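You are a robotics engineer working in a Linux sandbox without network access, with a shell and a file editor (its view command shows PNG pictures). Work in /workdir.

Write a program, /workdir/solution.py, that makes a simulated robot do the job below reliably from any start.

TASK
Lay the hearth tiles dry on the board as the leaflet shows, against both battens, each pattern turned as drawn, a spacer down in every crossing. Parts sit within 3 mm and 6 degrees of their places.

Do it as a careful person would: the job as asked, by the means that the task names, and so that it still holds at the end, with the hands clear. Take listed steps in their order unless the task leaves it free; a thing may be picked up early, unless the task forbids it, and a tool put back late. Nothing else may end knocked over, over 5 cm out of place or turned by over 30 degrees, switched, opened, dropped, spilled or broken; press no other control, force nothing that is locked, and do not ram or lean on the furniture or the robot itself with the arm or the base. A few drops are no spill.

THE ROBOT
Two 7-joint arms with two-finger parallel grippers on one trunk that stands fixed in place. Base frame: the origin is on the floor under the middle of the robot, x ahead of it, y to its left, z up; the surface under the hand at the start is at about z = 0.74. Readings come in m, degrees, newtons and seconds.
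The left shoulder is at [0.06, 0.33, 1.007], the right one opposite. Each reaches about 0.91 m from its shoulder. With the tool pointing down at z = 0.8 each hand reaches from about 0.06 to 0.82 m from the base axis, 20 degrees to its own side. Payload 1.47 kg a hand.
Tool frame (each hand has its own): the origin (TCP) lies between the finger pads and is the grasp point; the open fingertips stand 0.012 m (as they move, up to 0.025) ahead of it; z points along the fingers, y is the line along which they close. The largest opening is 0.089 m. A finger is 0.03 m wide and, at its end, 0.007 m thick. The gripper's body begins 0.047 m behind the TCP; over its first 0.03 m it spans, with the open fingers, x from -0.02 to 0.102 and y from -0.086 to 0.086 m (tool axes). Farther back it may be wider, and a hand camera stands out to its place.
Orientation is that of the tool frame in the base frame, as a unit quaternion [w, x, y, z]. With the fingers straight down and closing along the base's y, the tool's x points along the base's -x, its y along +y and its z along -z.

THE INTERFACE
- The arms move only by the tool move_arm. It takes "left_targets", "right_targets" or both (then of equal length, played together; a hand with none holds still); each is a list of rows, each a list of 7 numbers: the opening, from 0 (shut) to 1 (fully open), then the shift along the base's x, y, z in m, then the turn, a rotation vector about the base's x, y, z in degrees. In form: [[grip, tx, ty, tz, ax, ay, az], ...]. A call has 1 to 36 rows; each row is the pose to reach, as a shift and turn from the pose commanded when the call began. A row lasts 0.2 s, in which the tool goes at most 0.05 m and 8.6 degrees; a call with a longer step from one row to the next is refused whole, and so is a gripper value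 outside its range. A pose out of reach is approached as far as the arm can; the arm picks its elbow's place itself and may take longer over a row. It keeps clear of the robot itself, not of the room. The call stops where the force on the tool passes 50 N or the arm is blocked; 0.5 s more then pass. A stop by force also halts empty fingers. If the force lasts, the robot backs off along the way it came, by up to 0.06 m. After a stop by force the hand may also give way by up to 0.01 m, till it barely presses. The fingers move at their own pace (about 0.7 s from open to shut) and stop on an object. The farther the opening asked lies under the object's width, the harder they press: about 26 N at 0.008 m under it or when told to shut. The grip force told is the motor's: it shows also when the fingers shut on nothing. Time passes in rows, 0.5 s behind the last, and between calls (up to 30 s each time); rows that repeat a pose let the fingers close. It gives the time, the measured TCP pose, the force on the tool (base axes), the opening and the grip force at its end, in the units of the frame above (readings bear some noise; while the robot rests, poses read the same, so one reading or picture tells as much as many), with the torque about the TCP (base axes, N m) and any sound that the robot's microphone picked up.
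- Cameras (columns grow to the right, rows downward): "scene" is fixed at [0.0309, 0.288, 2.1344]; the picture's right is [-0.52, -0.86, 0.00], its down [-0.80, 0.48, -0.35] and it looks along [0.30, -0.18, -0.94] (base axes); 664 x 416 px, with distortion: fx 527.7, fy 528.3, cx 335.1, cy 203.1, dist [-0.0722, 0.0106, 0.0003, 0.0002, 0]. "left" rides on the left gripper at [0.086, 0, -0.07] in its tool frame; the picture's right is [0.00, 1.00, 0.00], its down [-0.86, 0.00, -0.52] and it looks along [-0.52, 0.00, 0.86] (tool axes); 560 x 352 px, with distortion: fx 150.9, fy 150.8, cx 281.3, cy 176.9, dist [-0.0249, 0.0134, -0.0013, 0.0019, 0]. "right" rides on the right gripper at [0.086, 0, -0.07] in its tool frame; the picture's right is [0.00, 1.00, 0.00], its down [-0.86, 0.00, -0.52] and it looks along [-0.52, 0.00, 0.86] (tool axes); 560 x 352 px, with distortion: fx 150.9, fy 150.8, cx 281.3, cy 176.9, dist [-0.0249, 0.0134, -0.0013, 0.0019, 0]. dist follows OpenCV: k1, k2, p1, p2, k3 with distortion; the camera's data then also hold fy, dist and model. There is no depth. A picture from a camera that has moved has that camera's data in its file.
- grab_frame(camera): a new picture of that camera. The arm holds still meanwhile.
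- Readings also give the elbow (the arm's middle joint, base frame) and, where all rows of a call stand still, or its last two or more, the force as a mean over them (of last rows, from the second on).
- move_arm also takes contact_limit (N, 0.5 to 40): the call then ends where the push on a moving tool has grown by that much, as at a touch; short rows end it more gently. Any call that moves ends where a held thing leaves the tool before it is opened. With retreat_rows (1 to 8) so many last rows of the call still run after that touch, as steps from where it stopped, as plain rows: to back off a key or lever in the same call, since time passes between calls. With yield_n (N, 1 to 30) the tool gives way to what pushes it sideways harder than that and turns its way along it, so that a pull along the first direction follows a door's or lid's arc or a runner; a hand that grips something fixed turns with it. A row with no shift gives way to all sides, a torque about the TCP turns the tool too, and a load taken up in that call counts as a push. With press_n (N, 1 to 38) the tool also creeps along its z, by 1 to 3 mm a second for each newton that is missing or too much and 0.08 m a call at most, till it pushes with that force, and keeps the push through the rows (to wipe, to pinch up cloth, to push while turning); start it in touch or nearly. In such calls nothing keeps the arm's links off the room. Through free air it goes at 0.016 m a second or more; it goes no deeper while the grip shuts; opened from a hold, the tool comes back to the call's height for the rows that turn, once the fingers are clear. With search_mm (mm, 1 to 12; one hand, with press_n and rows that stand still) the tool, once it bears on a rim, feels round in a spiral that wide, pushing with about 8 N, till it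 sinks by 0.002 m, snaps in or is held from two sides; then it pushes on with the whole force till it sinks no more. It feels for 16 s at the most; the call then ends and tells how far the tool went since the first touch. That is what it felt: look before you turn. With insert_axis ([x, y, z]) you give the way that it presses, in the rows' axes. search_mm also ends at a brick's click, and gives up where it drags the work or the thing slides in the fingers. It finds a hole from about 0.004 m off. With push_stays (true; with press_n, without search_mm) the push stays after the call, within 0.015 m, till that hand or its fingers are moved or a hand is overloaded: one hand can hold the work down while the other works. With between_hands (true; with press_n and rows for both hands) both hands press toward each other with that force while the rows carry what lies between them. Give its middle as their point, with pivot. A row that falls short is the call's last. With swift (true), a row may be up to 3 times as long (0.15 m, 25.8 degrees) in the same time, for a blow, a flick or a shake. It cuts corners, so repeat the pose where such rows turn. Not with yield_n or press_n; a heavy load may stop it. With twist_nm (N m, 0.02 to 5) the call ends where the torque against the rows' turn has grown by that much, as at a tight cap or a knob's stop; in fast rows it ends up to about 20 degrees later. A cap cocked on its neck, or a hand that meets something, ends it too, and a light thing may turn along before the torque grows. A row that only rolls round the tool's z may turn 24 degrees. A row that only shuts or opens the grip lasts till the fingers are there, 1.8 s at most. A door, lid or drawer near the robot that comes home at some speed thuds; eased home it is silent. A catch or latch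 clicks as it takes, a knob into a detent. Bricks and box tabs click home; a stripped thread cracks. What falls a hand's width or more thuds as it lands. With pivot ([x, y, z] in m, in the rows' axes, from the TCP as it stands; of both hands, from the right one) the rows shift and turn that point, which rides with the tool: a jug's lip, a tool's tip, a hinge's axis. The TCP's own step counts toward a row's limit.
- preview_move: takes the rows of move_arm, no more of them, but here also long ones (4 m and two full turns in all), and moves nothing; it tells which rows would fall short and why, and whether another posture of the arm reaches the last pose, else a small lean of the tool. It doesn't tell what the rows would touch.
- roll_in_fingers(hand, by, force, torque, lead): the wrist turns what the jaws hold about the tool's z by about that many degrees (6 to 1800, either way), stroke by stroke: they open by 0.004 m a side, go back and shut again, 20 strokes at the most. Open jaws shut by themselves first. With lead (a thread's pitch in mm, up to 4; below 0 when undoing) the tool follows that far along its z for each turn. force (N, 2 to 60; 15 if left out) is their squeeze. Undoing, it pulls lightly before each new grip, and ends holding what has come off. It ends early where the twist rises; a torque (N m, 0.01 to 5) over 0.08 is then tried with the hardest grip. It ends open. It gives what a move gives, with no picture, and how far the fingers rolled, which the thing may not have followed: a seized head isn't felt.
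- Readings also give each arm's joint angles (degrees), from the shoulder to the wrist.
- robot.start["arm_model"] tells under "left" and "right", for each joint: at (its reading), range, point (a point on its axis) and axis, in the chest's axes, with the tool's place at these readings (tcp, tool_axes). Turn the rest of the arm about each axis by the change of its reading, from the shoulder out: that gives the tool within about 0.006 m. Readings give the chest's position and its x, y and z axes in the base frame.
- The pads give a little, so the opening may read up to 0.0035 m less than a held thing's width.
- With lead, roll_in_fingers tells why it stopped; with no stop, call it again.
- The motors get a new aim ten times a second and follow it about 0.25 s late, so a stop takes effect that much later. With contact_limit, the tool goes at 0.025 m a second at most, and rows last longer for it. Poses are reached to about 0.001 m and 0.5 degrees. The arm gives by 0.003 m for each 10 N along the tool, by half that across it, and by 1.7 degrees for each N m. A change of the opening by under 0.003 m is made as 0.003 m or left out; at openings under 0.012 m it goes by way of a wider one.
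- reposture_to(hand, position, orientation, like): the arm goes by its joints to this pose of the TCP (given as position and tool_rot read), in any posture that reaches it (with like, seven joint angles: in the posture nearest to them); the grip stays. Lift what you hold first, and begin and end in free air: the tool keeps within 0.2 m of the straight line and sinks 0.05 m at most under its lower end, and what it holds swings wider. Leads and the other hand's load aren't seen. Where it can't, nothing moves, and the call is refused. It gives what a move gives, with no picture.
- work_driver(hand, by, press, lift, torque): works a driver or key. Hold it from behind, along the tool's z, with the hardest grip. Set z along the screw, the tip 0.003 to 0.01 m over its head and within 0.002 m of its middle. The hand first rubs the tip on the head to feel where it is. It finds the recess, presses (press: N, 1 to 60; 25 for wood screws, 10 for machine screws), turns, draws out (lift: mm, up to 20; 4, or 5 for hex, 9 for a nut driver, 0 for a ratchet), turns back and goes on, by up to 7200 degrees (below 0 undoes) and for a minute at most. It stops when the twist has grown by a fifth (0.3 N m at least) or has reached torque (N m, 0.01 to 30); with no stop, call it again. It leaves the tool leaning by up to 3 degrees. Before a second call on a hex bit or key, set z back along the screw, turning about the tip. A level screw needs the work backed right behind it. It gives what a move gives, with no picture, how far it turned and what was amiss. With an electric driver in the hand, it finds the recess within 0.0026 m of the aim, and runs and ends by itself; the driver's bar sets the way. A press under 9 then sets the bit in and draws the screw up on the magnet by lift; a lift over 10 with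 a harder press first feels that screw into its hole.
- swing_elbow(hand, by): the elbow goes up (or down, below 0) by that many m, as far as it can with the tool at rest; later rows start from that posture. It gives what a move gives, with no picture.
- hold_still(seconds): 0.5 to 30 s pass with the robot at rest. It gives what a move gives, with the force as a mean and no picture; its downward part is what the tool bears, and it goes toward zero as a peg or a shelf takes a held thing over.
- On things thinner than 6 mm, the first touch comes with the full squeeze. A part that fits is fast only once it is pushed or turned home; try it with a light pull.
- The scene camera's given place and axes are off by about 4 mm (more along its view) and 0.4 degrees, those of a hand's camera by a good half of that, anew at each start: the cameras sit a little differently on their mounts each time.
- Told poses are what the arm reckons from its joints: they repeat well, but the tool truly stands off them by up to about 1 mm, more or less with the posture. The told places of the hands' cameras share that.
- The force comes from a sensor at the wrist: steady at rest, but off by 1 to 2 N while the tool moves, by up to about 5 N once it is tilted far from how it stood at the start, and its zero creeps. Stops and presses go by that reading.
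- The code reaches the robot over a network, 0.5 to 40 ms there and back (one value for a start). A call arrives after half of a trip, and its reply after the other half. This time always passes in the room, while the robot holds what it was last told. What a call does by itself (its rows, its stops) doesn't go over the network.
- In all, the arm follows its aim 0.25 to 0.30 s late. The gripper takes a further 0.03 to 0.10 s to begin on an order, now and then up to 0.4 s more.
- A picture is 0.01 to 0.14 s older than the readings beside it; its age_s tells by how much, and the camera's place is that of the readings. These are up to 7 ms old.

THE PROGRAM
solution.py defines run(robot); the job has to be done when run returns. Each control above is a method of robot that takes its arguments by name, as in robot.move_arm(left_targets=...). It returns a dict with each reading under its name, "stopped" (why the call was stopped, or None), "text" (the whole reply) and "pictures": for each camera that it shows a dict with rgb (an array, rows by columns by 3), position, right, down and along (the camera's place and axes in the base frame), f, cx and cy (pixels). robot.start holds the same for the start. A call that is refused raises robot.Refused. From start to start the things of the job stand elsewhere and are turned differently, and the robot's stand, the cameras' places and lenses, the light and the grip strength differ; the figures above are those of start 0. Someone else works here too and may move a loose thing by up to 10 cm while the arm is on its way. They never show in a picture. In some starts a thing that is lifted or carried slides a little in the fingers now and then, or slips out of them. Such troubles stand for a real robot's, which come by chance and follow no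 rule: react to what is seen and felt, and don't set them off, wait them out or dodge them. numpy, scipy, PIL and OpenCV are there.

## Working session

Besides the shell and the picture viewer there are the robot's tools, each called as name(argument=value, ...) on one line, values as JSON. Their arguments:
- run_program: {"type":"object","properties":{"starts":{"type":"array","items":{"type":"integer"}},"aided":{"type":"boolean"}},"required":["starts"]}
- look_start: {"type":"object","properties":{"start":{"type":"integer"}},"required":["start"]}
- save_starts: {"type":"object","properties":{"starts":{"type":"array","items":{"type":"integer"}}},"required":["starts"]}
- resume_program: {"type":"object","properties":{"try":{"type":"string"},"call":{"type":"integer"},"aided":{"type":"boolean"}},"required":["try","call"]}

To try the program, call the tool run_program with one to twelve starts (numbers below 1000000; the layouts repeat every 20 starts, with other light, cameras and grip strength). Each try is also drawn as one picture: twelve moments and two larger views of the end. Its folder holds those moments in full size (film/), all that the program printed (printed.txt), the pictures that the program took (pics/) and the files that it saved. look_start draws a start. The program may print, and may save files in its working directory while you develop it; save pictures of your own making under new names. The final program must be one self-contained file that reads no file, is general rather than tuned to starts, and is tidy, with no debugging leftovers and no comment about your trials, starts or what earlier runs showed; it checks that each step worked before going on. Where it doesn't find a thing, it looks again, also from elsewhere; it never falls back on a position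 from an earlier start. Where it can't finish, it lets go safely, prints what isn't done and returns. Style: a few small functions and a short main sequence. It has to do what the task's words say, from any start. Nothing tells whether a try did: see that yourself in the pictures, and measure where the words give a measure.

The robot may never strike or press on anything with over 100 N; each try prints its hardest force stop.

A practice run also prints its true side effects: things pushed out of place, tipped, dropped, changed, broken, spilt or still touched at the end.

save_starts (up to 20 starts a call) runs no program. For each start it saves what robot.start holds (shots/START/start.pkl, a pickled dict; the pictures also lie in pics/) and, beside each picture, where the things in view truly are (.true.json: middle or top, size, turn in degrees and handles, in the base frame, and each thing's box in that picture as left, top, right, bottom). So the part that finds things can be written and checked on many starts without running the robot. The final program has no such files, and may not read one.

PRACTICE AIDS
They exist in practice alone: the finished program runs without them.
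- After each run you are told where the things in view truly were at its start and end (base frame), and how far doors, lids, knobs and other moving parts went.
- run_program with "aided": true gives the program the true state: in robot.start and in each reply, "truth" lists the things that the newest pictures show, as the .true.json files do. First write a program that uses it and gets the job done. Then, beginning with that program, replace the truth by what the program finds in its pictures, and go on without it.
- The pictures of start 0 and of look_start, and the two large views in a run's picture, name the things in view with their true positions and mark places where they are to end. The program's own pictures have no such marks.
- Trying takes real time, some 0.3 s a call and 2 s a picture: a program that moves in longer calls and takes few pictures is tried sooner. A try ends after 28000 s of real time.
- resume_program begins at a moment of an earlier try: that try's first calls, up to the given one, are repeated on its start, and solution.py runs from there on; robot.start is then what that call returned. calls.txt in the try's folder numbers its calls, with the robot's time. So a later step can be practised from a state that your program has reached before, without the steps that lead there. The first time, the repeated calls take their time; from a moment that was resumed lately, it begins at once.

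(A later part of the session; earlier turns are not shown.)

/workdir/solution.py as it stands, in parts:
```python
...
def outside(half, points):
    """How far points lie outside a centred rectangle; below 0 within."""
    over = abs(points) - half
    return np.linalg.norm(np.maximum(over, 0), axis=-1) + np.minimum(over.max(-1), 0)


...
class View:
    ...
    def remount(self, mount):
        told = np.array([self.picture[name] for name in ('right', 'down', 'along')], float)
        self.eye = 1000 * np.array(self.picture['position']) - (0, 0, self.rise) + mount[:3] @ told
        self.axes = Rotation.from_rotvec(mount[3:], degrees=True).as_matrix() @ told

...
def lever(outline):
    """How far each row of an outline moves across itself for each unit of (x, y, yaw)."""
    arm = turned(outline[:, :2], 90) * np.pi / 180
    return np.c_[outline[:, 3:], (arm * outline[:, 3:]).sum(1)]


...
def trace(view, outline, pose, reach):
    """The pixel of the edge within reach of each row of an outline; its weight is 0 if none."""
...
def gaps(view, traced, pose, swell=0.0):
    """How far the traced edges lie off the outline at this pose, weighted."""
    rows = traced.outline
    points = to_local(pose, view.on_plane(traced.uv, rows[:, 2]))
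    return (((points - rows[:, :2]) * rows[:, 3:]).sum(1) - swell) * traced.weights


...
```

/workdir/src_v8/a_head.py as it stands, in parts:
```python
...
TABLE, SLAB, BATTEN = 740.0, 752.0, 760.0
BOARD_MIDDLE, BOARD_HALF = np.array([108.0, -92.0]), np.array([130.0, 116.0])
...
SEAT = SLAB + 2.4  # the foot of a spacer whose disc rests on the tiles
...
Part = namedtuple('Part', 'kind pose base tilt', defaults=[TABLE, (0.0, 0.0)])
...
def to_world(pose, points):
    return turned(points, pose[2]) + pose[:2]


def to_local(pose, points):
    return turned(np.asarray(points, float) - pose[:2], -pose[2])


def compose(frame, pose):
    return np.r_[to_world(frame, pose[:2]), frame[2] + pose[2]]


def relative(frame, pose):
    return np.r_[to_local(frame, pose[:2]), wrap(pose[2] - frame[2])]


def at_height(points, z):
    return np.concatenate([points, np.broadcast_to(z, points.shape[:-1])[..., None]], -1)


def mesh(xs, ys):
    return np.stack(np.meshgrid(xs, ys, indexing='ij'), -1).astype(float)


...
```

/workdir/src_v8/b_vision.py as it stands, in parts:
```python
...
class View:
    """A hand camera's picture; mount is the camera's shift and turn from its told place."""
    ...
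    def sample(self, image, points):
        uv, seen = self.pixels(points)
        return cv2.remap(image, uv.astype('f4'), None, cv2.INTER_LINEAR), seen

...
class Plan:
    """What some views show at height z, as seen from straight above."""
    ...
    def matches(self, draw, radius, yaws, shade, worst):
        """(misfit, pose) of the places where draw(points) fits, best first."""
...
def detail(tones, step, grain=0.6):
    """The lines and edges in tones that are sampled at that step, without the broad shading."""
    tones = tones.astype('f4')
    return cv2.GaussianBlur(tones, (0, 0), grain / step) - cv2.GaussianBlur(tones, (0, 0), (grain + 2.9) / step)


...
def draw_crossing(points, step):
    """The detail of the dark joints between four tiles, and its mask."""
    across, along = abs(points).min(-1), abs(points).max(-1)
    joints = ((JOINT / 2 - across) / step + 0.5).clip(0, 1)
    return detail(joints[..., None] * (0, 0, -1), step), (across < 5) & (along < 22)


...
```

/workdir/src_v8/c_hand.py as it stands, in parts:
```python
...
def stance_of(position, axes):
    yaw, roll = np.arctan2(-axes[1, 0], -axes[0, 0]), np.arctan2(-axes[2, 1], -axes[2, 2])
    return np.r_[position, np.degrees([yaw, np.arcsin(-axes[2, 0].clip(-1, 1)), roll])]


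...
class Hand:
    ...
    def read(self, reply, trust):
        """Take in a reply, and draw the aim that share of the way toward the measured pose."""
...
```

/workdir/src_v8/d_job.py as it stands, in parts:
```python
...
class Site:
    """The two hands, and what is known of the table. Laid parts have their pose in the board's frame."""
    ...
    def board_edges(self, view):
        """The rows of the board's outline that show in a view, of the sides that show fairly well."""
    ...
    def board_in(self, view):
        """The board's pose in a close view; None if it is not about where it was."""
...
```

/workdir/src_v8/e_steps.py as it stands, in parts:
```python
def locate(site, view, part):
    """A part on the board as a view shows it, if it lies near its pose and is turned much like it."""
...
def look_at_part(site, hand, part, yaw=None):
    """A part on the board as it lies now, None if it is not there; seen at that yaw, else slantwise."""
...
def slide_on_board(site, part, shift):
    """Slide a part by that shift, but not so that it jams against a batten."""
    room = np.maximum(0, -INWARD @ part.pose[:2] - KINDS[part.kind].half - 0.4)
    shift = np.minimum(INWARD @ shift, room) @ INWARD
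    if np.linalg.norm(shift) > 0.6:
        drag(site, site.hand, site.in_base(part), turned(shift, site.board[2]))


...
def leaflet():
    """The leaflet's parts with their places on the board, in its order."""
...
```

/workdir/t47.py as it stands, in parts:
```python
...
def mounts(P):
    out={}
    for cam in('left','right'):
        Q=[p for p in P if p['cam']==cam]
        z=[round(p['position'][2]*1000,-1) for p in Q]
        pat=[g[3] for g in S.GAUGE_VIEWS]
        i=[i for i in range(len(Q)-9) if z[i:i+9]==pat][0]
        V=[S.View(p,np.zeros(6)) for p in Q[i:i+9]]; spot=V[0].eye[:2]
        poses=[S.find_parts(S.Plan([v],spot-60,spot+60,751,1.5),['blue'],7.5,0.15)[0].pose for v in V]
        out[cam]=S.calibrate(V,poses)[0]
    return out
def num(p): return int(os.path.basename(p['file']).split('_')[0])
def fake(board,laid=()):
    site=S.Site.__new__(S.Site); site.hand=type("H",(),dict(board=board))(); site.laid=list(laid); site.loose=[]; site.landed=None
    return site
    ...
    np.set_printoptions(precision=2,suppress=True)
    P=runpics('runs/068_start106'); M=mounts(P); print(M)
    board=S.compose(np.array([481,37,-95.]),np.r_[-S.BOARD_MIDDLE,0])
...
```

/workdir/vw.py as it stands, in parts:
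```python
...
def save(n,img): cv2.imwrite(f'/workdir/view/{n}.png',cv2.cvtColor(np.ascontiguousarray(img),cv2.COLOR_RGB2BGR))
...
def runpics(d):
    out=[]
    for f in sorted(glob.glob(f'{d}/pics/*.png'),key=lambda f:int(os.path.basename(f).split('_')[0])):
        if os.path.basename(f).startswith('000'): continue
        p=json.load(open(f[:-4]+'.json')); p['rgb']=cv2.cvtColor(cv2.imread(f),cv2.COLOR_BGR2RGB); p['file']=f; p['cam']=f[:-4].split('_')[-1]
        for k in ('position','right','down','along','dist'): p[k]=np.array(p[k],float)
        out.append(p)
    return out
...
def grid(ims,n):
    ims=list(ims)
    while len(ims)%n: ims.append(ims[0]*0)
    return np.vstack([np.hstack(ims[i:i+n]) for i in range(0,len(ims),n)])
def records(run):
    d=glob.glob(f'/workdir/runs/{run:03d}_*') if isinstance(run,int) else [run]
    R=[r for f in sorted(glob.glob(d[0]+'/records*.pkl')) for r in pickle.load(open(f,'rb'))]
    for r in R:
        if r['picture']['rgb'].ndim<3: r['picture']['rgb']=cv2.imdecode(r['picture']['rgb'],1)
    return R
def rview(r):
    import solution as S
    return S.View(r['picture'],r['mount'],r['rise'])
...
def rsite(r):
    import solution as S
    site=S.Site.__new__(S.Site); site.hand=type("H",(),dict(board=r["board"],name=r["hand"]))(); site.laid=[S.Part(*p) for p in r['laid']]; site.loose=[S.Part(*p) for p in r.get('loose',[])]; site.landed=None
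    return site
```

View /workdir/view/x.png

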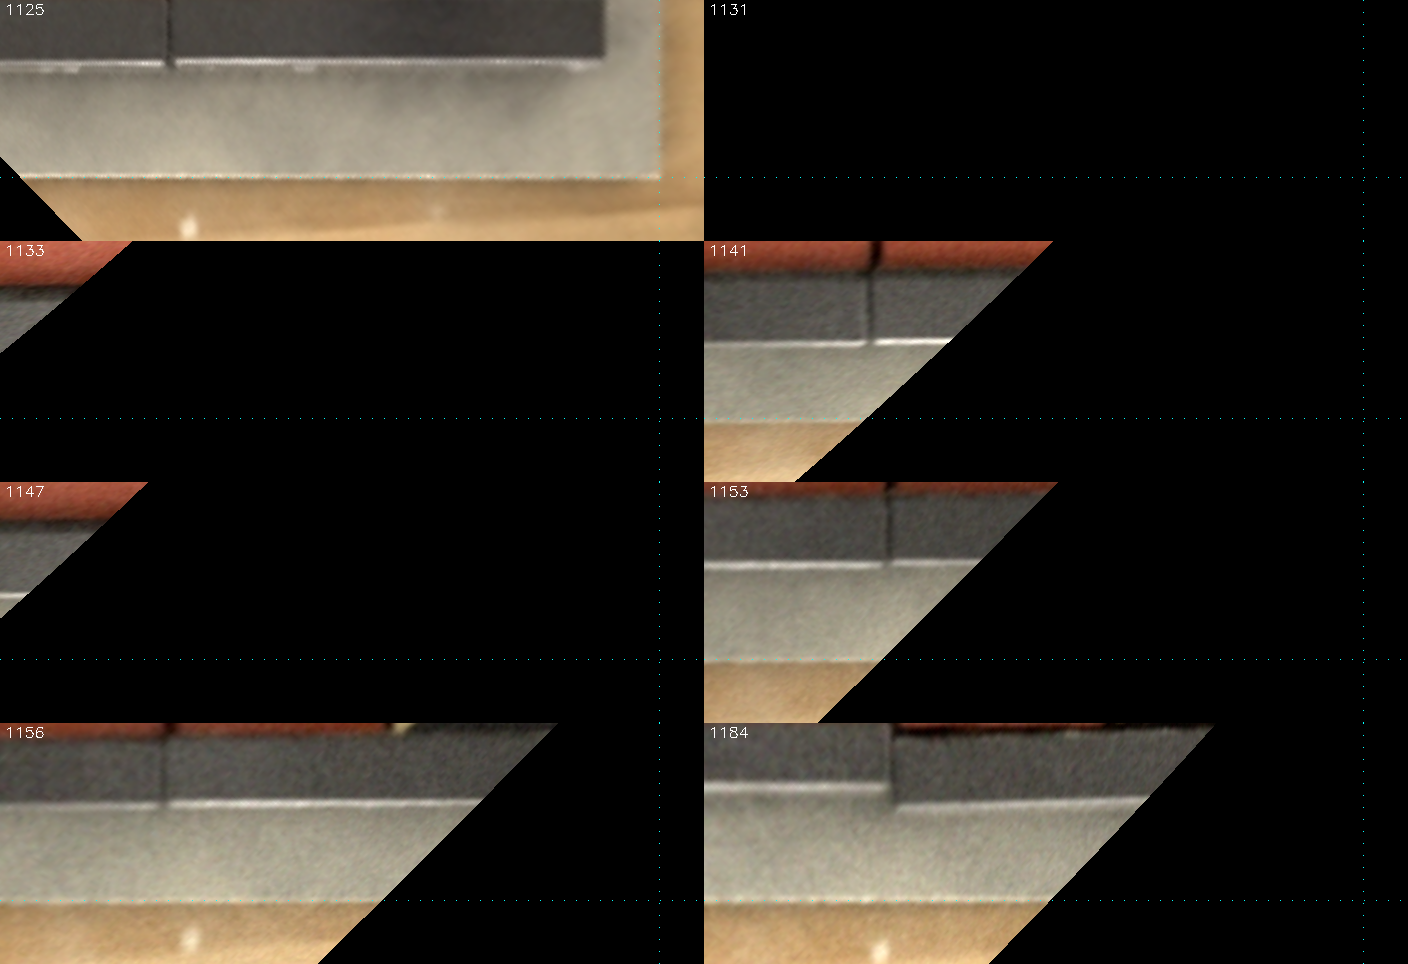

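```bash
cd /workdir && python - <<'EOF'
import glob,re,numpy as np
n=0; E={}
for f in sorted(glob.glob('runs/0[3-6]*/log.txt')):
    L=open(f).read().split('\n')
    idx=[i for i,l in enumerate(L) if 'CHECK' in l]
    if not idx: continue
    n+=1
    for i in idx:
        m=re.search(r'CHECK (\w+) \[\s*(\S+)\s+(\S+)\s*\]',L[i]); E.setdefault(m[1],[]).append((float(m[2]),float(m[3])))
    for i in range(idx[0],len(L)):
        if 'DRAG' in L[i]:
            j=max(k for k in idx if k<i); k=min([k for k in idx if k>i],default=i)
            print(f[5:17],L[j][:70],'|',L[i][12:80],'|',L[k][12:75])
print(n)
for k,v in E.items():
    v=np.array(v); print(k,len(v),v.mean(0).round(2),v.std(0).round(2),np.percentile(np.linalg.norm(v,axis=1),[50,90,99]).round(2))
EOF
```

```text
041_start48/ [644]   CHECK blue [-0.8  2. ] 0.00 0.40  |  left blue [2.  0.8] [-0.21 -0.02] | K blue [-0.8  0.2] 1.20 0.38 
041_start54/ [655]   CHECK star [-2.   0.8] 0.00 0.23  |  right star [0.8 2. ] [ 0.3  -0.32] | K star [-0.2 -0.4] 0.00 0.22 
041_start55/ [696]   CHECK red [ 1.83 12.26] 0.00 0.61  |  right red [12.2 -2.2] [-0.56 -0.16] | K red [ 1.67 -2.15] 0.00 0.61 
041_start55/ [703]   CHECK red [ 1.67 -2.15] 0.00 0.61  |  right red [-2.2 -1.6] [0.15 0.2 ] | K red [ 1.05 -1.57] 0.00 0.61 
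041_start55/ [712]   CHECK corner [ 1.07 -2.17] 0.00 0.35  |  right corner [-2.2 -1. ] [0.19 0.07] | K corner [ 0.43 -0.99] 0.00 0.33 
043_start50/ [742]   CHECK strip [-1.95 -0.18] 0.89 1.00  |  right strip [-1.54 -0.13] [0.45 0.12] | K strip [-0.85 -0.18] 0.77 1.00 
047_start70/ [772]   CHECK strip [-2.37  0.6 ] 0.03 1.00  |  right strip [-2.01  0.44] [ 0.12 -0.04] | K strip [-2.46  0.13] 0.10 1.00 
047_start70/ [781]   CHECK strip [-2.46  0.13] 0.10 1.00  |  right strip [-2.06 -0.04] [ 0.45 -0.22] | K strip [-2.46  0.3 ] 0.05 1.00 
050_start90/ [719]   CHECK strip [-2.8   0.38] 0.09 1.00  |  right strip [-2.43  0.19] [0.51 0.09] | K strip [-2.8   0.28] 0.11 1.00 
050_start90/ [728]   CHECK strip [-2.8   0.28] 0.11 1.00  |  right strip [-2.42  0.08] [0.32 0.1 ] | K strip [-2.71  0.31] 0.14 1.00 
053_start90/ [54]   CHECK strip [-2.01 -0.74] 0.93 1.00  | right strip [-1.61 -0.12] [0.46 0.1 ] |  strip [-1.76 -1.05] 1.21 1.00 
056_start90/ [56]   CHECK strip [ 0.55 -0.99] 0.26 1.00  |  right spacer [-7.73  2.07] [0.04 0.08] | K corner [ 0.12 -1.01] 0.00 0.31 
056_start90/ [56]   CHECK strip [ 0.55 -0.99] 0.26 1.00  |  right spacer [-5.66  5.66] [0.25 0.08] | K corner [ 0.12 -1.01] 0.00 0.31 
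056_start90/ [56]   CHECK strip [ 0.55 -0.99] 0.26 1.00  |  right spacer [-11.31  11.31] [-0.    0.01] | K corner [ 0.12 -1.01] 0.00 0.31 
056_start90/ [56]   CHECK strip [ 0.55 -0.99] 0.26 1.00  |  right spacer [-6.93  4.  ] [ 0.25 -0.16] | K corner [ 0.12 -1.01] 0.00 0.31 
056_start90/ [56]   CHECK strip [ 0.55 -0.99] 0.26 1.00  |  right spacer [-5.66  5.66] [0.24 0.08] | K corner [ 0.12 -1.01] 0.00 0.31 
056_start90/ [56]   CHECK strip [ 0.55 -0.99] 0.26 1.00  |  right spacer [-2.07  7.73] [ 0.23 -0.13] | K corner [ 0.12 -1.01] 0.00 0.31 
056_start90/ [56]   CHECK strip [ 0.55 -0.99] 0.26 1.00  |  right spacer [-8.  0.] [ 0.4  -0.12] | K corner [ 0.12 -1.01] 0.00 0.31 
056_start90/ [330]   CHECK strip [-2.08 -0.37] 0.35 1.00  |  right strip [-1.68 -0.14] [0.31 0.08] | K strip [-1.91 -0.27] 0.35 1.00 
057_start90/ [56]   CHECK strip [ 0.23 -0.88] 0.54 1.00  |  right spacer [-11.31  11.31] [ 0.2 -0.3] | K corner [-0.43 -0.37] 0.00 0.34 
057_start90/ [207]   CHECK strip [-2.63  0.28] 0.16 1.00  |  right strip [-2.24  0.1 ] [0.39 0.13] | K strip [-2.69  0.39] 0.20 1.00 
057_start90/ [216]   CHECK strip [-2.69  0.39] 0.20 1.00  |  right strip [-2.32  0.21] [ 0.44 -0.21] | K strip [-1.   0.5] 0.29 1.00 
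057_start90/ [227]   CHECK strip [-3.16 -1.05] 0.32 1.00  |  right strip [-3.15 -0.26] [0.34 0.09] | K strip [ 1.1  -0.81] 0.09 1.00 
058_start90/ [939]   CHECK strip [-2.47 -0.48] 1.28 1.00  |  right strip [-2.46 -0.2 ] [0.31 0.05] | K strip [ 0.44 -0.42] 0.66 1.00 
064_start87/ [1141]   CHECK blue [0.92 2.04] 1.20 0.40  | G right blue [ 2. -1.] [-0.18 -0.  ] | CK blue [0.39 0.21] 0.00 0.38 
064_start87/ [1150]   CHECK star [0.32 2.01] 0.00 0.23  | G right star [ 2.  -0.4] [-0.1   0.08] | CK star [0.39 0.21] 0.00 0.21 
52
corner 217 [-0.13 -0.2 ] [0.55 0.61] [0.82 1.28 1.77]
red 218 [0.06 0.02] [0.58 1.05] [0.69 1.28 1.89]
star 110 [-0.14 -0.06] [0.49 0.71] [0.57 1.41 2.  ]
blue 110 [0.02 0.13] [0.55 0.66] [0.57 1.42 2.11]
spacer 324 [ 0.16 -0.21] [1.53 1.51] [ 1.08  2.04 11.58]
strip 119 [-0.36 -1.2 ] [0.98 0.86] [1.6  2.69 3.11]
```

```bash
cd /workdir && cat > t51.py <<'EOF'
from t47 import *
np.set_printoptions(precision=2,suppress=True,linewidth=200)
P=runpics('runs/068_start106'); M=mounts(P)
board=S.compose(np.array([481,37,-95.]),np.r_[-S.BOARD_MIDDLE,0])
ims=[]; N=[num(p) for p in P]
C=[pl for k,pl in S.leaflet() if k=='spacer']
for i,p in enumerate(P[:-1]):
    if not 890<p['position'][2]*1000<905 or abs(p['position'][2]-.9)>.002 or N[i]<300: continue
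    v=S.View(p,M[p['cam']]); e=S.to_local(board,v.eye[:2]); c=min(C,key=lambda c:np.linalg.norm(c[:2]-e))
    if np.linalg.norm(c[:2]-e)>12: continue
    world=S.compose(board,c); plan=S.Plan([v],world[:2]-36,world[:2]+36,763,0.3); plan.tones=S.detail(plan.tones,plan.step)
    m=[(round(float(a),2),S.relative(world,b)[:2]) for a,b in plan.matches(lambda q:S.draw_crossing(q,0.3),30,world[2:],3,0.6)][:1]
    print(N[i],p['cam'],c,'calls',N[i+1]-N[i],m)
    g=S.mesh(np.arange(-25,25,0.15),np.arange(25,-25,-0.15))+c[:2]
    im,seen=v.sample(v.rgb,S.at_height(S.to_world(board,g),763.))
    im=(im*seen[...,None]*200/np.percentile(im,95)).transpose(1,0,2).clip(0,255).astype('u1').copy()
    cv2.putText(im,f'{N[i]} {p["cam"]} {N[i+1]-N[i]}',(4,14),0,0.5,(255,255,255),1); ims.append(im)
save('x',grid(ims,4))
EOF
python t51.py
```

```text
364 left [ 53.6 -53.6   0. ] calls 10 [(0.09, array([ 0.65, -0.55]))]
385 left [108.8 -53.6   0. ] calls 60 [(0.29, array([-0.27, -0.33]))]
483 left [108.8 -53.6   0. ] calls 59 [(0.31, array([ 0.73, -1.44]))]
566 left [108.8 -53.6   0. ] calls 26 [(0.36, array([ 0.73, -1.44]))]
604 right [164.  -53.6   0. ] calls 59 [(0.33, array([-0.65,  0.55]))]
699 right [164.  -53.6   0. ] calls 9 [(0.24, array([ 0.03, -0.3 ]))]
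832 left [  53.6 -108.8    0. ] calls 7 [(0.2, array([ 0.35, -0.57]))]
851 left [ 108.8 -108.8    0. ] calls 60 [(0.28, array([-0.27, -0.33]))]
946 left [ 108.8 -108.8    0. ] calls 7 [(0.09, array([ 0.38, -0.87]))]
964 left [ 164.  -108.8    0. ] calls 58 [(0.16, array([-0.25, -0.62]))]
1054 left [ 164.  -108.8    0. ] calls 7 [(0.13, array([-0.22, -0.92]))]
```

View /workdir/view/x.png

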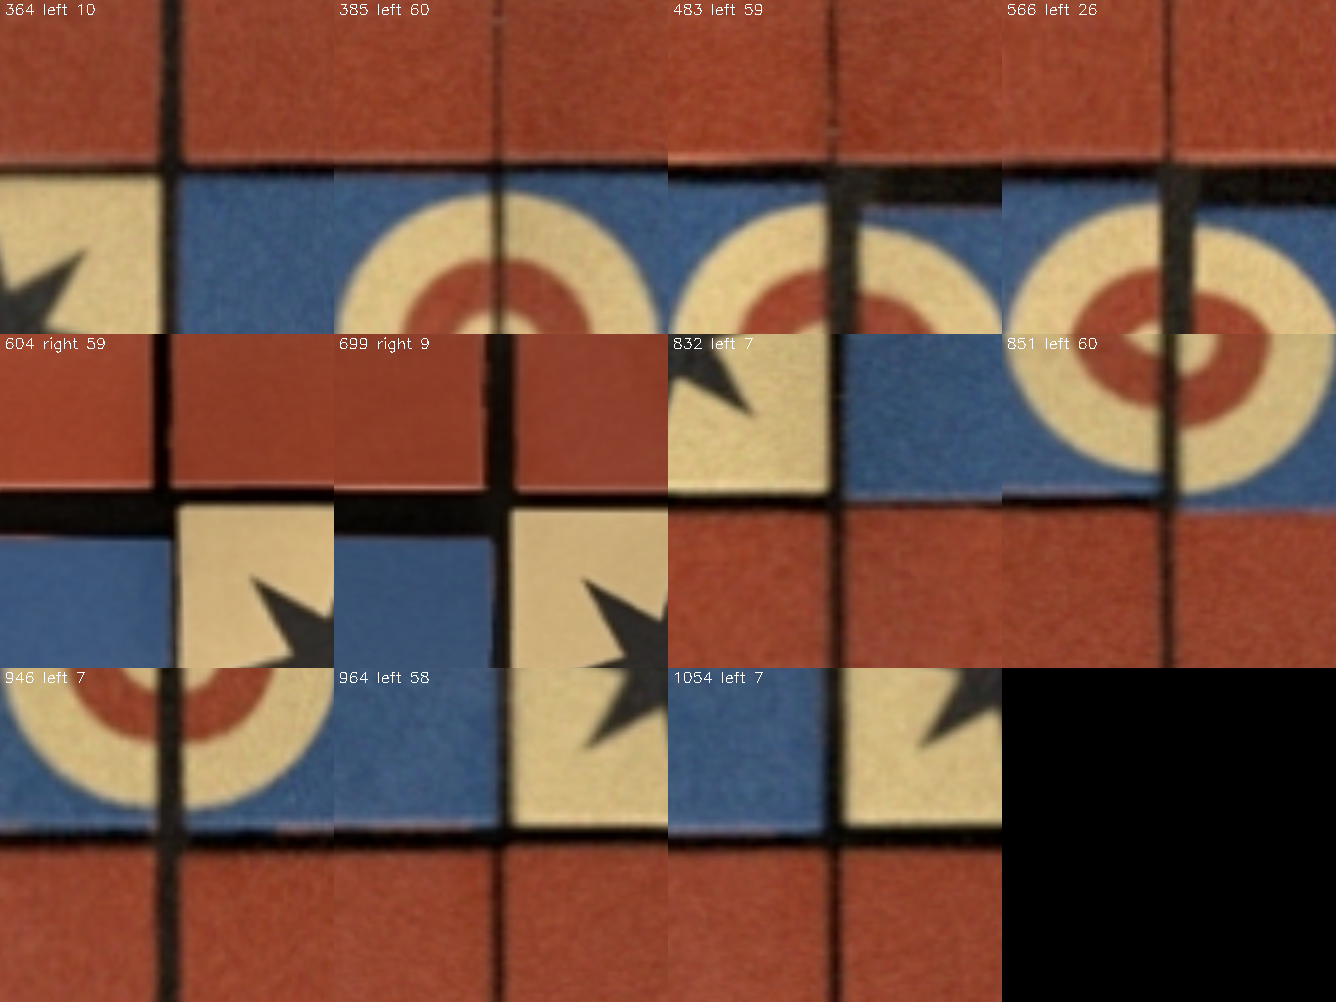

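```bash
cd /workdir && grep -n "record(" src/d_job.py src/e_steps.py; ls runs/04[4-7]*/records0000.pkl | wc -l; nproc; cat > t52.py <<'EOF'
"""Per hand: what change of mount makes the board's outline fit all close views best?"""
import sys,glob,pickle,numpy as np
from multiprocessing import Pool
from scipy import optimize
from vw import *
import solution as S
np.set_printoptions(precision=2,suppress=True,linewidth=200)
def job(d):
    R=records(d); out=[]
    for h in('left','right'):
        D=[]
        for r in R:
            if r['hand']!=h or r['board'] is None or not r['mount'].any(): continue
            v=rview(r)
            if abs(v.eye[2]-900)>35 or S.outside(S.BOARD_HALF,S.to_local(r['board'],v.eye[:2])-S.BOARD_MIDDLE)>0: continue
            site=rsite(r); b=site.board_in(v)
            if b is None: continue
            rows=site.board_edges(v); t=S.trace(v,rows,b,3.0); D.append((v,t,b,r['mount']))
        if len(D)<6: continue
        D=D[::max(1,len(D)//25)]
        def res(m,which):
            E=[]
            for v,t,b,m0 in D:
                mm=m0.copy(); mm[which]+=m[:len(which)]; v.remount(mm); v.eye[2]+=m[-1]
                e=S.gaps(v,t,b); A=S.lever(t.outline)*t.weights[:,None]
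                w=1/np.sqrt(1+(e/0.8)**2)
                x=np.linalg.solve((A*w[:,None]).T@A+0.01*np.eye(3),(A*w[:,None]).T@e); E.append(e-A@x)
            return np.concatenate(E)
        e0=res(np.zeros(1),[])
        a=optimize.least_squares(lambda m:res(m,[]),np.zeros(1),loss='soft_l1',f_scale=.2)
        c=optimize.least_squares(lambda m:res(m,[3,4,5]),np.zeros(4),loss='soft_l1',f_scale=.2)
        f=lambda e:np.mean(abs(e[e!=0])).round(3)
        out.append(f'{d[5:]} {h:5} n={len(D)} rise {R[-1]["hands"][h][1]:5.2f} | {f(e0)} | dz {a.x} {f(a.fun)} | tilt,dz {c.x} {f(c.fun)}')
    return out
if __name__=='__main__':
    with Pool(4) as p:
        for o in p.imap(job,sorted(f[:-16] for f in glob.glob('runs/04[4-6]*/records0000.pkl'))): print('\n'.join(o),flush=True)
EOF
OMP_NUM_THREADS=1 timeout 550 python t52.py
```

```text
src/d_job.py:249:            record(self, views[-1], 'gauge', 'blue', poses[-1], None)
src/e_steps.py:36:        record(site, view, 'inspect', kind, pose, pose)
src/e_steps.py:53:    for view in views: record(site, view, 'stray', kind, spot, None)
src/e_steps.py:330:    record(site, view, 'held', grip.kind, grip.lands, grip.lands)
src/e_steps.py:379:        record(site, view, 'landed', part.kind, part.pose, None if seen is None else seen.pose)
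src/e_steps.py:454:    record(site, view, 'crossing', 'spacer', place, place)
src/e_steps.py:474:    record(site, hand.view(), 'held', 'spacer', grip.lands, grip.lands)
16
2
046_start68 left  n=37 rise -0.60 | 0.312 | dz [-0.31] 0.292 | tilt,dz [-0.05 -0.21  1.04 -0.22] 0.188
046_start68 right n=21 rise  0.50 | 0.228 | dz [0.04] 0.228 | tilt,dz [ 0.01 -0.04  0.28  0.09] 0.202
046_start69 left  n=28 rise  0.40 | 0.228 | dz [-0.32] 0.183 | tilt,dz [ 0.01  0.12  0.12 -0.21] 0.172
046_start69 right n=24 rise  0.50 | 0.191 | dz [-0.14] 0.181 | tilt,dz [-0.04  0.05  0.05 -0.09] 0.174
046_start72 left  n=12 rise  0.30 | 0.199 | dz [-0.24] 0.173 | tilt,dz [-0.1   0.08  0.26  0.32] 0.128
046_start72 right n=28 rise -0.30 | 0.143 | dz [0.06] 0.142 | tilt,dz [0.04 0.   0.1  0.04] 0.14
046_start73 left  n=30 rise  0.80 | 0.142 | dz [-0.09] 0.138 | tilt,dz [-0.05 -0.01 -0.05 -0.07] 0.136
046_start73 right n=28 rise  0.30 | 0.144 | dz [-0.12] 0.133 | tilt,dz [ 0.04 -0.03  0.03 -0.15] 0.132
046_start74 left  n=23 rise  0.20 | 0.123 | dz [0.07] 0.119 | tilt,dz [-0.03 -0.02  0.09  0.08] 0.115
046_start74 right n=30 rise  1.50 | 0.251 | dz [-0.2] 0.24 | tilt,dz [ 0.06 -0.15  0.54 -0.26] 0.224
046_start76 left  n=29 rise  0.30 | 0.273 | dz [-0.34] 0.241 | tilt,dz [-0.13  0.19  0.14 -0.2 ] 0.197
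046_start76 right n=29 rise  0.30 | 0.364 | dz [0.5] 0.293 | tilt,dz [-0.05  0.73 -0.72  0.43] 0.203
046_start78 left  n=30 rise  0.20 | 0.207 | dz [-0.15] 0.194 | tilt,dz [-0.03 -0.01  0.06 -0.13] 0.194
046_start78 right n=27 rise  0.40 | 0.273 | dz [-0.43] 0.18 | tilt,dz [-0.07 -0.07  0.15 -0.38] 0.178
046_start79 left  n=28 rise  0.60 | 0.166 | dz [0.07] 0.163 | tilt,dz [-0.12  0.1   0.04  0.22] 0.149
046_start79 right n=23 rise  0.60 | 0.162 | dz [-0.14] 0.149 | tilt,dz [-0.1   0.21 -0.46 -0.11] 0.14
```

```bash
cd /workdir && cat > t53.py <<'EOF'
"""Final-build tries: what change of mount makes the board's outline fit all close views best?"""
import sys,glob,pickle,numpy as np
from multiprocessing import Pool
from scipy import optimize
from t47 import *
np.set_printoptions(precision=2,suppress=True,linewidth=200)
B={97:(602,-8,-94.5),98:(458,-10,-89),99:(465,90,-90),100:(506,35,-90),101:(525,-19,-91.5),102:(533,-20,-86.6),103:(439,-71,-86.6),104:(585,-60,-86),105:(486,-124,-89),106:(481,37,-95),107:(549,-113,-91),108:(615,90,-90)}
L=[S.Part(k,p,S.SEAT if k=='spacer' else S.SLAB) for k,p in S.leaflet()]
def job(s):
    d=glob.glob(f'runs/06[78]_start{s}')[0]; P=runpics(d); M=mounts(P); out=[]
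    board=S.compose(np.array(B[s],float),np.r_[-S.BOARD_MIDDLE,0])
    for h in('left','right'):
        D=[]
        for p in P[40:]:
            if p['cam']!=h: continue
            v=S.View(p,M[h])
            if abs(v.eye[2]-900)>35 or S.outside(S.BOARD_HALF,S.to_local(board,v.eye[:2])-S.BOARD_MIDDLE)>0: continue
            site=fake(board,L); b=site.board_in(v)
            if b is None: continue
            rows=site.board_edges(v); t=S.trace(v,rows,b,3.0); D.append((v,t,b,M[h]))
        if len(D)<6: continue
        D=D[::max(1,len(D)//25)]
        def res(m,which):
            E=[]
            for v,t,b,m0 in D:
                mm=m0.copy(); mm[which]+=m[:len(which)]; v.remount(mm); v.eye[2]+=m[-1]
                e=S.gaps(v,t,b); A=S.lever(t.outline)*t.weights[:,None]
                w=1/np.sqrt(1+(e/0.8)**2)
                x=np.linalg.solve((A*w[:,None]).T@A+0.01*np.eye(3),(A*w[:,None]).T@e); E.append(e-A@x)
            return np.concatenate(E)
        e0=res(np.zeros(1),[])
        a=optimize.least_squares(lambda m:res(m,[]),np.zeros(1),loss='soft_l1',f_scale=.2)
        c=optimize.least_squares(lambda m:res(m,[3,4,5]),np.zeros(4),loss='soft_l1',f_scale=.2)
        f=lambda e:np.mean(abs(e[e!=0])).round(3)
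        out.append(f'{s} {h:5} n={len(D)} {M[h]} | {f(e0)} | dz {a.x} {f(a.fun)} | tilt,dz {c.x} {f(c.fun)}')
    return out
if __name__=='__main__':
    with Pool(2) as p:
        for o in p.imap(job,list(B)): print('\n'.join(o),flush=True)
EOF
OMP_NUM_THREADS=1 timeout 560 python t53.py
```

```text
97 left  n=38 [ 0.59 -0.61  0.67 -0.    0.11 -0.2 ] | 0.265 | dz [-0.29] 0.237 | tilt,dz [-0.32 -0.03 -0.01 -0.11] 0.21
97 right n=44 [-0.64  1.76 -2.14 -0.    0.11 -0.13] | 0.345 | dz [0.7] 0.155 | tilt,dz [ 0.06  0.05 -0.11  0.66] 0.152
98 left  n=38 [-0.08 -0.69  0.17  0.13 -0.01 -0.24] | 0.181 | dz [0.13] 0.173 | tilt,dz [-0.08  0.02  0.09  0.17] 0.168
98 right n=26 [-1.26 -1.97  2.11  0.25 -0.08 -0.22] | 0.205 | dz [0.16] 0.201 | tilt,dz [-0.01  0.    0.29  0.18] 0.18
99 left  n=29 [-0.64 -1.19 -1.87  0.15 -0.13  0.09] | 0.142 | dz [-0.13] 0.134 | tilt,dz [-0.02  0.02 -0.11 -0.14] 0.132
99 right n=24 [ 0.8  -0.01  1.33  0.01 -0.21  0.16] | 0.167 | dz [0.03] 0.166 | tilt,dz [-0.08 -0.01  0.16  0.09] 0.154
100 left  n=27 [-0.55  0.19 -0.55  0.28  0.02 -0.15] | 0.184 | dz [-0.1] 0.181 | tilt,dz [-0.18  0.08 -0.09  0.04] 0.167
100 right n=29 [-1.22 -1.37 -4.99  0.26 -0.14 -0.06] | 0.25 | dz [-0.14] 0.238 | tilt,dz [-0.08 -0.01  0.05 -0.09] 0.236
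101 left  n=36 [ 0.27 -0.47 -2.63  0.48  0.09  0.04] | 0.264 | dz [-0.48] 0.169 | tilt,dz [-0.23  0.04 -0.2  -0.36] 0.145
101 right n=49 [-1.46  3.25  1.31  0.37 -0.07  0.06] | 0.351 | dz [0.91] 0.204 | tilt,dz [-0.14  0.18  0.04  1.05] 0.167
102 left  n=36 [-2.42  2.07  4.83  0.14 -0.28 -0.09] | 0.192 | dz [0.13] 0.181 | tilt,dz [0.05 0.   0.12 0.08] 0.176
102 right n=26 [ 0.52 -0.22 -2.23 -0.08 -0.25  0.04] | 0.173 | dz [0.15] 0.165 | tilt,dz [-0.07  0.    0.24  0.13] 0.14
103 left  n=24 [-0.17  1.09  0.92  0.34 -0.04 -0.08] | 0.171 | dz [-0.21] 0.148 | tilt,dz [-0.11  0.03 -0.02 -0.14] 0.143
103 right n=28 [-0.87  1.58 -0.2   0.03 -0.03  0.07] | 0.14 | dz [0.04] 0.138 | tilt,dz [ 0.04 -0.02  0.09  0.02] 0.137
104 left  n=25 [-2.37 -1.06  0.32  0.01 -0.36  0.14] | 0.258 | dz [-0.09] 0.256 | tilt,dz [-0.02 -0.01  0.66 -0.12] 0.169
104 right n=29 [-3.   -0.02 -3.29  0.05 -0.23  0.1 ] | 0.194 | dz [0.06] 0.193 | tilt,dz [-0.2  -0.04  0.17  0.19] 0.173
105 left  n=14 [-0.64  0.51 -0.17  0.07 -0.33 -0.3 ] | 0.148 | dz [-0.33] 0.126 | tilt,dz [-0.09  0.04  0.16 -0.11] 0.107
105 right n=36 [ 1.12 -0.56 -3.14 -0.15 -0.2   0.01] | 0.241 | dz [0.03] 0.241 | tilt,dz [-0.09  0.01  0.47  0.01] 0.163
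106 left  n=27 [ 1.   -0.9   1.19  0.35 -0.24 -0.01] | 0.243 | dz [-0.02] 0.242 | tilt,dz [-0.12 -0.19  0.81  0.17] 0.182
106 right n=30 [-3.09 -1.81  4.34  0.38  0.07 -0.  ] | 0.173 | dz [-0.21] 0.16 | tilt,dz [-0.17  0.1   0.11 -0.06] 0.116
107 left  n=9 [ 0.68  2.36 -1.49  0.36 -0.13  0.02] | 0.139 | dz [0.15] 0.135 | tilt,dz [-0.21 -0.26  0.79  0.15] 0.099
107 right n=26 [-1.18  1.88  2.23  0.22 -0.27 -0.11] | 0.288 | dz [-0.01] 0.288 | tilt,dz [-0.18 -0.    0.54 -0.  ] 0.217
108 left  n=30 [-0.07  0.83 -2.15  0.04 -0.17  0.01] | 0.187 | dz [-0.2] 0.168 | tilt,dz [ 0.02  0.08  0.06 -0.17] 0.155
108 right n=26 [ 1.62  0.54 -1.11  0.31  0.03 -0.05] | 0.276 | dz [-0.11] 0.274 | tilt,dz [-0.16  0.11 -0.    0.02] 0.258
```

```bash
cd /workdir && python - <<'EOF'
import glob,re,numpy as np
np.set_printoptions(precision=1,suppress=True)
for f in sorted(glob.glob('runs/0[3-6]*/log.txt')):
    L=open(f).read().split('\n')
    for i,l in enumerate(L):
        if 'DRAG' in l and 'spacer' not in l and 'strip' not in l:
            a=[x for x in L[max(0,i-4):i] if 'LAID' in x or 'CHECK' in x]; b=[x for x in L[i+1:i+5] if 'LAID' in x or 'CHECK' in x]
            if a and b:
                g=lambda x:np.array(re.search(r'\[\s*(\S+)\s+(\S+?)\s*\]',x[7:]).groups(),float)
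                u,v=g(a[-1]),g(b[0]); e=u/np.linalg.norm(u)
                print(f[5:16],l.split()[2:4],'asked %.1f'%np.linalg.norm(u),'over %.1f'%(-v@e),'side %.1f'%(v@[-e[1],e[0]]))
EOF
grep -c OPEN runs/0[3-6]*/log.txt | grep -v ":0" | tr '\n' ' '
```

```text
035_start8/ ['left', 'red'] asked 11.6 over -0.4 side -0.0
038_start47 ['right', 'star'] asked 1.9 over -0.3 side -0.7
041_start48 ['left', 'blue'] asked 2.2 over -0.5 side 0.7
041_start54 ['right', 'star'] asked 2.2 over -0.0 side 0.4
041_start55 ['right', 'corner'] asked 2.2 over -1.9 side 0.4
041_start55 ['right', 'red'] asked 12.4 over 1.9 side -2.0
041_start55 ['right', 'red'] asked 2.7 over -1.9 side -0.1
041_start55 ['right', 'corner'] asked 2.4 over -1.1 side -0.1
041_start57 ['right', 'corner'] asked 3.9 over -1.8 side 0.8
042_start52 ['right', 'red'] asked 1.9 over -0.2 side 0.1
042_start55 ['right', 'red'] asked 2.0 over -0.6 side -0.3
042_start55 ['left', 'corner'] asked 2.0 over -0.6 side -0.1
043_start50 ['right', 'blue'] asked 13.5 over -0.5 side 0.6
046_start69 ['left', 'blue'] asked 2.3 over 1.1 side -0.2
046_start72 ['right', 'red'] asked 10.4 over -1.0 side -0.1
046_start79 ['left', 'corner'] asked 2.1 over 0.1 side 0.2
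047_start69 ['right', 'red'] asked 1.7 over -0.4 side -0.6
047_start69 ['left', 'red'] asked 1.8 over -0.7 side -0.3
047_start69 ['right', 'corner'] asked 1.7 over -0.1 side -0.2
047_start70 ['right', 'corner'] asked 1.5 over -0.7 side 0.0
047_start80 ['left', 'corner'] asked 1.6 over -0.6 side 0.1
047_start91 ['left', 'corner'] asked 1.5 over -1.5 side 1.5
047_start91 ['left', 'corner'] asked 2.1 over -1.7 side 1.0
050_start90 ['right', 'blue'] asked 1.4 over -0.1 side -0.1
050_start90 ['right', 'red'] asked 1.6 over -0.2 side 0.0
058_start85 ['right', 'corner'] asked 1.5 over 0.8 side 0.2
058_start88 ['left', 'corner'] asked 1.7 over -1.7 side 1.7
058_start88 ['left', 'corner'] asked 2.4 over -2.0 side 0.3
058_start88 ['left', 'red'] asked 1.6 over -0.0 side -0.4
058_start93 ['right', 'red'] asked 1.5 over -0.3 side 1.1
058_start93 ['right', 'red'] asked 1.6 over -0.3 side 0.6
059_start84 ['left', 'blue'] asked 1.5 over 0.6 side 0.2
059_start88 ['left', 'corner'] asked 1.6 over -0.5 side -0.5
059_start88 ['left', 'blue'] asked 1.5 over 0.4 side 1.4
059_start93 ['right', 'blue'] asked 1.5 over -0.1 side -0.2
059_start93 ['right', 'star'] asked 2.0 over 0.0 side -0.2
062_start89 ['right', 'corner'] asked 1.5 over -0.2 side 1.0
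062_start89 ['left', 'blue'] asked 1.4 over 0.3 side -0.3
062_start93 ['right', 'star'] asked 2.0 over 0.5 side -0.3
063_start89 ['left', 'star'] asked 8.7 over -0.5 side -0.0
064_start87 ['right', 'corner'] asked 1.6 over -0.7 side 0.0
064_start87 ['right', 'blue'] asked 2.2 over -0.4 side -0.3
064_start87 ['right', 'star'] asked 2.0 over -0.3 side -0.4
064_start92 ['left', 'star'] asked 1.4 over 0.3 side 0.6
064_start92 ['left', 'corner'] asked 2.2 over 0.4 side 0.9
066_start87 ['left', 'corner'] asked 1.7 over 0.8 side -0.8
066_start87 ['right', 'star'] asked 1.4 over -1.2 side -0.4
066_start88 ['right', 'corner'] asked 1.6 over -1.2 side -0.2
runs/036_start21/log.txt:4 runs/036_start39/log.txt:8 runs/041_start44/log.txt:4 runs/041_start57/log.txt:4 runs/042_start55/log.txt:4 runs/043_start50/log.txt:4 runs/046_start68/log.txt:4 runs/046_start69/log.txt:16 runs/046_start72/log.txt:4 runs/046_start79/log.txt:12 runs/047_start91/log.txt:4 runs/058_start85/log.txt:4 runs/058_start88/log.txt:12 runs/058_start90/log.txt:5 runs/058_start93/log.txt:20 runs/060_start93/log.txt:4 
```

```bash
cd /workdir && cat > t54.py <<'EOF'
from t47 import *
np.set_printoptions(precision=1,suppress=True,linewidth=200)
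P=runpics('runs/068_start106'); M=mounts(P)
board=S.compose(np.array([481,37,-95.]),np.r_[-S.BOARD_MIDDLE,0])
L=[S.Part(k,p,S.SEAT if k=='spacer' else S.SLAB) for k,p in S.leaflet()][:9]
for p in P:
    if not (440<num(p)<484 or 540<num(p)<560): continue
    v=S.View(p,M[p['cam']]); site=fake(board,L); b=site.board_in(v)
    mid=np.r_[108,-54,0]
    o=[]
    for i in (1,2,5,6):
        s=S.locate(site,v,L[i]); o.append(None if s is None else (s.pose-L[i].pose)[:2])
    print(num(p),p['cam'],S.to_local(board,v.eye[:2]).round(),'board at crossing',None if b is None else (S.relative(board,S.compose(b,mid))-mid)[:2],*o)
EOF
python t54.py; sed -n 385,425p runs/068_start106/calls.txt | tr '\n' ';'
```

```text
445 left [ 91. -16.] board at crossing [ 0.4 -1.1] [ 0.3 -0.8] [-0.9 -0.9] [ 0.2 -0.2] [-0.4 -0.2]
447 left [149. -17.] board at crossing [-0.3 -1. ] [ 0.3 -0.8] [-1.5 -0.9] [-0.4 -0.2] [-1.  -0.3]
455 left [ 93. -73.] board at crossing [ 0.5 -1.4] [ 0.3 -0.8] [-0.9 -1.5] [-0.4 -0.2] [-1.  -0.3]
462 left [148. -73.] board at crossing [ 0.2 -1.1] [ 0.3 -1.4] [-1.5 -0.9] [-0.3 -0.8] [-1.   0.3]
472 left [ 102. -190.] board at crossing [ 0.5 -0.9] None None [-0.2 -2. ] None
474 left [ 257. -347.] board at crossing None None None None None
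476 left [ 179. -268.] board at crossing None None None None None
483 left [111. -55.] board at crossing [0.6 0.1] [ 0.3 -1.4] [-0.9 -1.5] [ 0.3 -0.8] [ 1.8 -4.3]
542 left [ 92. -17.] board at crossing [ 0.7 -0.9] [ 0.9 -0.7] [-0.9 -0.9] [ 0.3 -1.4] [ 2.4 -4.2]
544 left [148. -17.] board at crossing [-0.1 -0.7] [ 0.9 -0.7] [-1.5 -0.9] [ 0.3 -0.8] [ 1.8 -4.3]
551 left [ 94. -72.] board at crossing [ 0.5 -1.1] [ 0.9 -1.3] [-0.2 -2. ] [ 0.3 -1.4] [ 1.8 -4.9]
553 left [149. -73.] board at crossing [ 0.3 -1.1] [ 0.3 -0.8] [-0.9 -1.5] [ 0.3 -0.8] [ 1.8 -4.3]
556 left [ 101. -190.] board at crossing [ 0.1 -0.5] None None None None
558 left [ 258. -346.] board at crossing None None None None None
385 740.4 s move_arm;386 742.1 s move_arm;387 744.3 s move_arm;388 746.0 s move_arm;389 748.2 s move_arm;390 749.7 s move_arm;391 751.5 s move_arm;392 755.9 s move_arm;393 762.8 s move_arm;394 764.1 s move_arm;395 765.1 s move_arm;396 767.2 s move_arm;397 767.2 s grab_frame;398 768.9 s move_arm;399 768.9 s grab_frame;400 771.3 s move_arm;401 778.1 s move_arm;402 779.0 s move_arm;403 780.4 s move_arm;404 781.7 s move_arm;405 783.7 s move_arm;406 783.7 s grab_frame;407 785.8 s move_arm;408 792.5 s move_arm;409 793.4 s move_arm;410 794.8 s move_arm;411 796.1 s move_arm;412 797.6 s move_arm;413 797.7 s grab_frame;414 799.9 s move_arm;415 806.6 s move_arm;416 807.5 s move_arm;417 808.9 s move_arm;418 810.0 s move_arm;419 811.4 s move_arm;420 812.3 s move_arm;421 813.2 s move_arm;422 815.0 s move_arm;423 815.0 s grab_frame;424 817.1 s move_arm;425 817.2 s grab_frame;
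```

```bash
cd /workdir && cat build.sh && cat src/x_res2.py && cat > src/x_res3.py <<'EOF'

class Loud(Spy):
    def __getattr__(s, name):
        f = getattr(s.r, name)
        def g(**kw):
            r = f(**kw)
            if name != 'grab_frame':
                w, x, y, z = r['left_tool_rot']
                st = stance_of(1000 * np.array(r['left_position']), Rotation.from_quat([x, y, z, w]).as_matrix())
                print(name, len(kw.get('left_targets', [])), np.array(kw.get('left_targets', [[0] * 7])[-1][1:]) * [1e3, 1e3, 1e3, 1, 1, 1], '->', st, r['left_contact_force'], r['left_joint angles'], r['stopped'])
            return r
        return g
def run(robot):
    print(robot.start['text'][:900])
    site = Site(Loud(robot)); hand = site.hand = site.hands[1]; hand.asked = 0; hand.rise = 0.3
    hand.mount = np.array([1., -0.9, 1.19, 0.35, -0.24, -0.01])
    for h in site.hands: h.board, h.evidence = compose(np.array([481, 37, -95.]), np.r_[-BOARD_MIDDLE, 0]), np.eye(3)
    site.laid = [Part(k, p, SEAT if k == 'spacer' else SLAB) for k, p in leaflet()][:9]
    part = site.laid[6]
    for shift in ((1.5, -1.7), (-1.5, 1.7), (1.5, -1.7)):
        seen = look_at_part(site, hand, part); print('SEEN', seen.pose - part.pose, 'asking', shift)
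        slide_on_board(site, seen, np.array(shift))
    seen = look_at_part(site, hand, part); print('SEEN', seen.pose - part.pose)
EOF
sh build.sh src/x_res3.py
```

```text
cat src/a_head.py src/b_vision.py src/c_hand.py src/d_job.py src/e_steps.py src/z_debug.py $1 > solution.py


def run(robot):
    try:
        site = Site(Spy(robot))
        for hand, (mount, rise) in zip(site.hands, [([-1.1928, -0.0617, -3.457, 0.0676, 0.032, 0.1589], -0.1), ([0.5179, -0.9296, -3.3221, 0.0491, -0.2289, -0.0513], 0.5)]):
            hand.mount, hand.rise = np.array(mount), rise
            hand.read(robot.start, 1)
        site.spots = [np.array(p) for p in [[580.0, -316.0], [502.0, 238.0], [372.0, -298.0], [478.0, 134.0], [384.0, -380.0], [474.0, -404.0], [326.0, 34.0], [708.0, 124.0], [564.0, -402.0], [378.0, 194.0], [470.0, -302.0], [590.0, 64.0], [288.0, -30.0], [334.0, -62.0], [260.0, -232.0], [274.0, -280.0], [268.0, -124.0], [254.0, 38.0], [304.0, 238.0], [278.0, -408.0]]]
        site.laid = [Part(kind, place, SEAT if kind == 'spacer' else SLAB) for kind, place in list(leaflet())[:8]]
        site.hand = site.hands[1]; site.hand.tangled = True
        persist(site.draw_back, 3); log('DRAWN BACK', site.hand.joints)
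        site.survey()
        site.loose = [p for p in site.loose if np.linalg.norm(p.pose[:2] - (374, 188)) > 25]
        site.lost = Part('spacer', np.array([374., 188, 0]))
        try:
            for kind, place in list(leaflet())[8:8+1]: lay(site, kind, place)
        except Trouble as trouble:
            print('Stopped', trouble, unlaid(site))
        persist(lambda: stand_down(site), 3)
    finally:
        dump()
```

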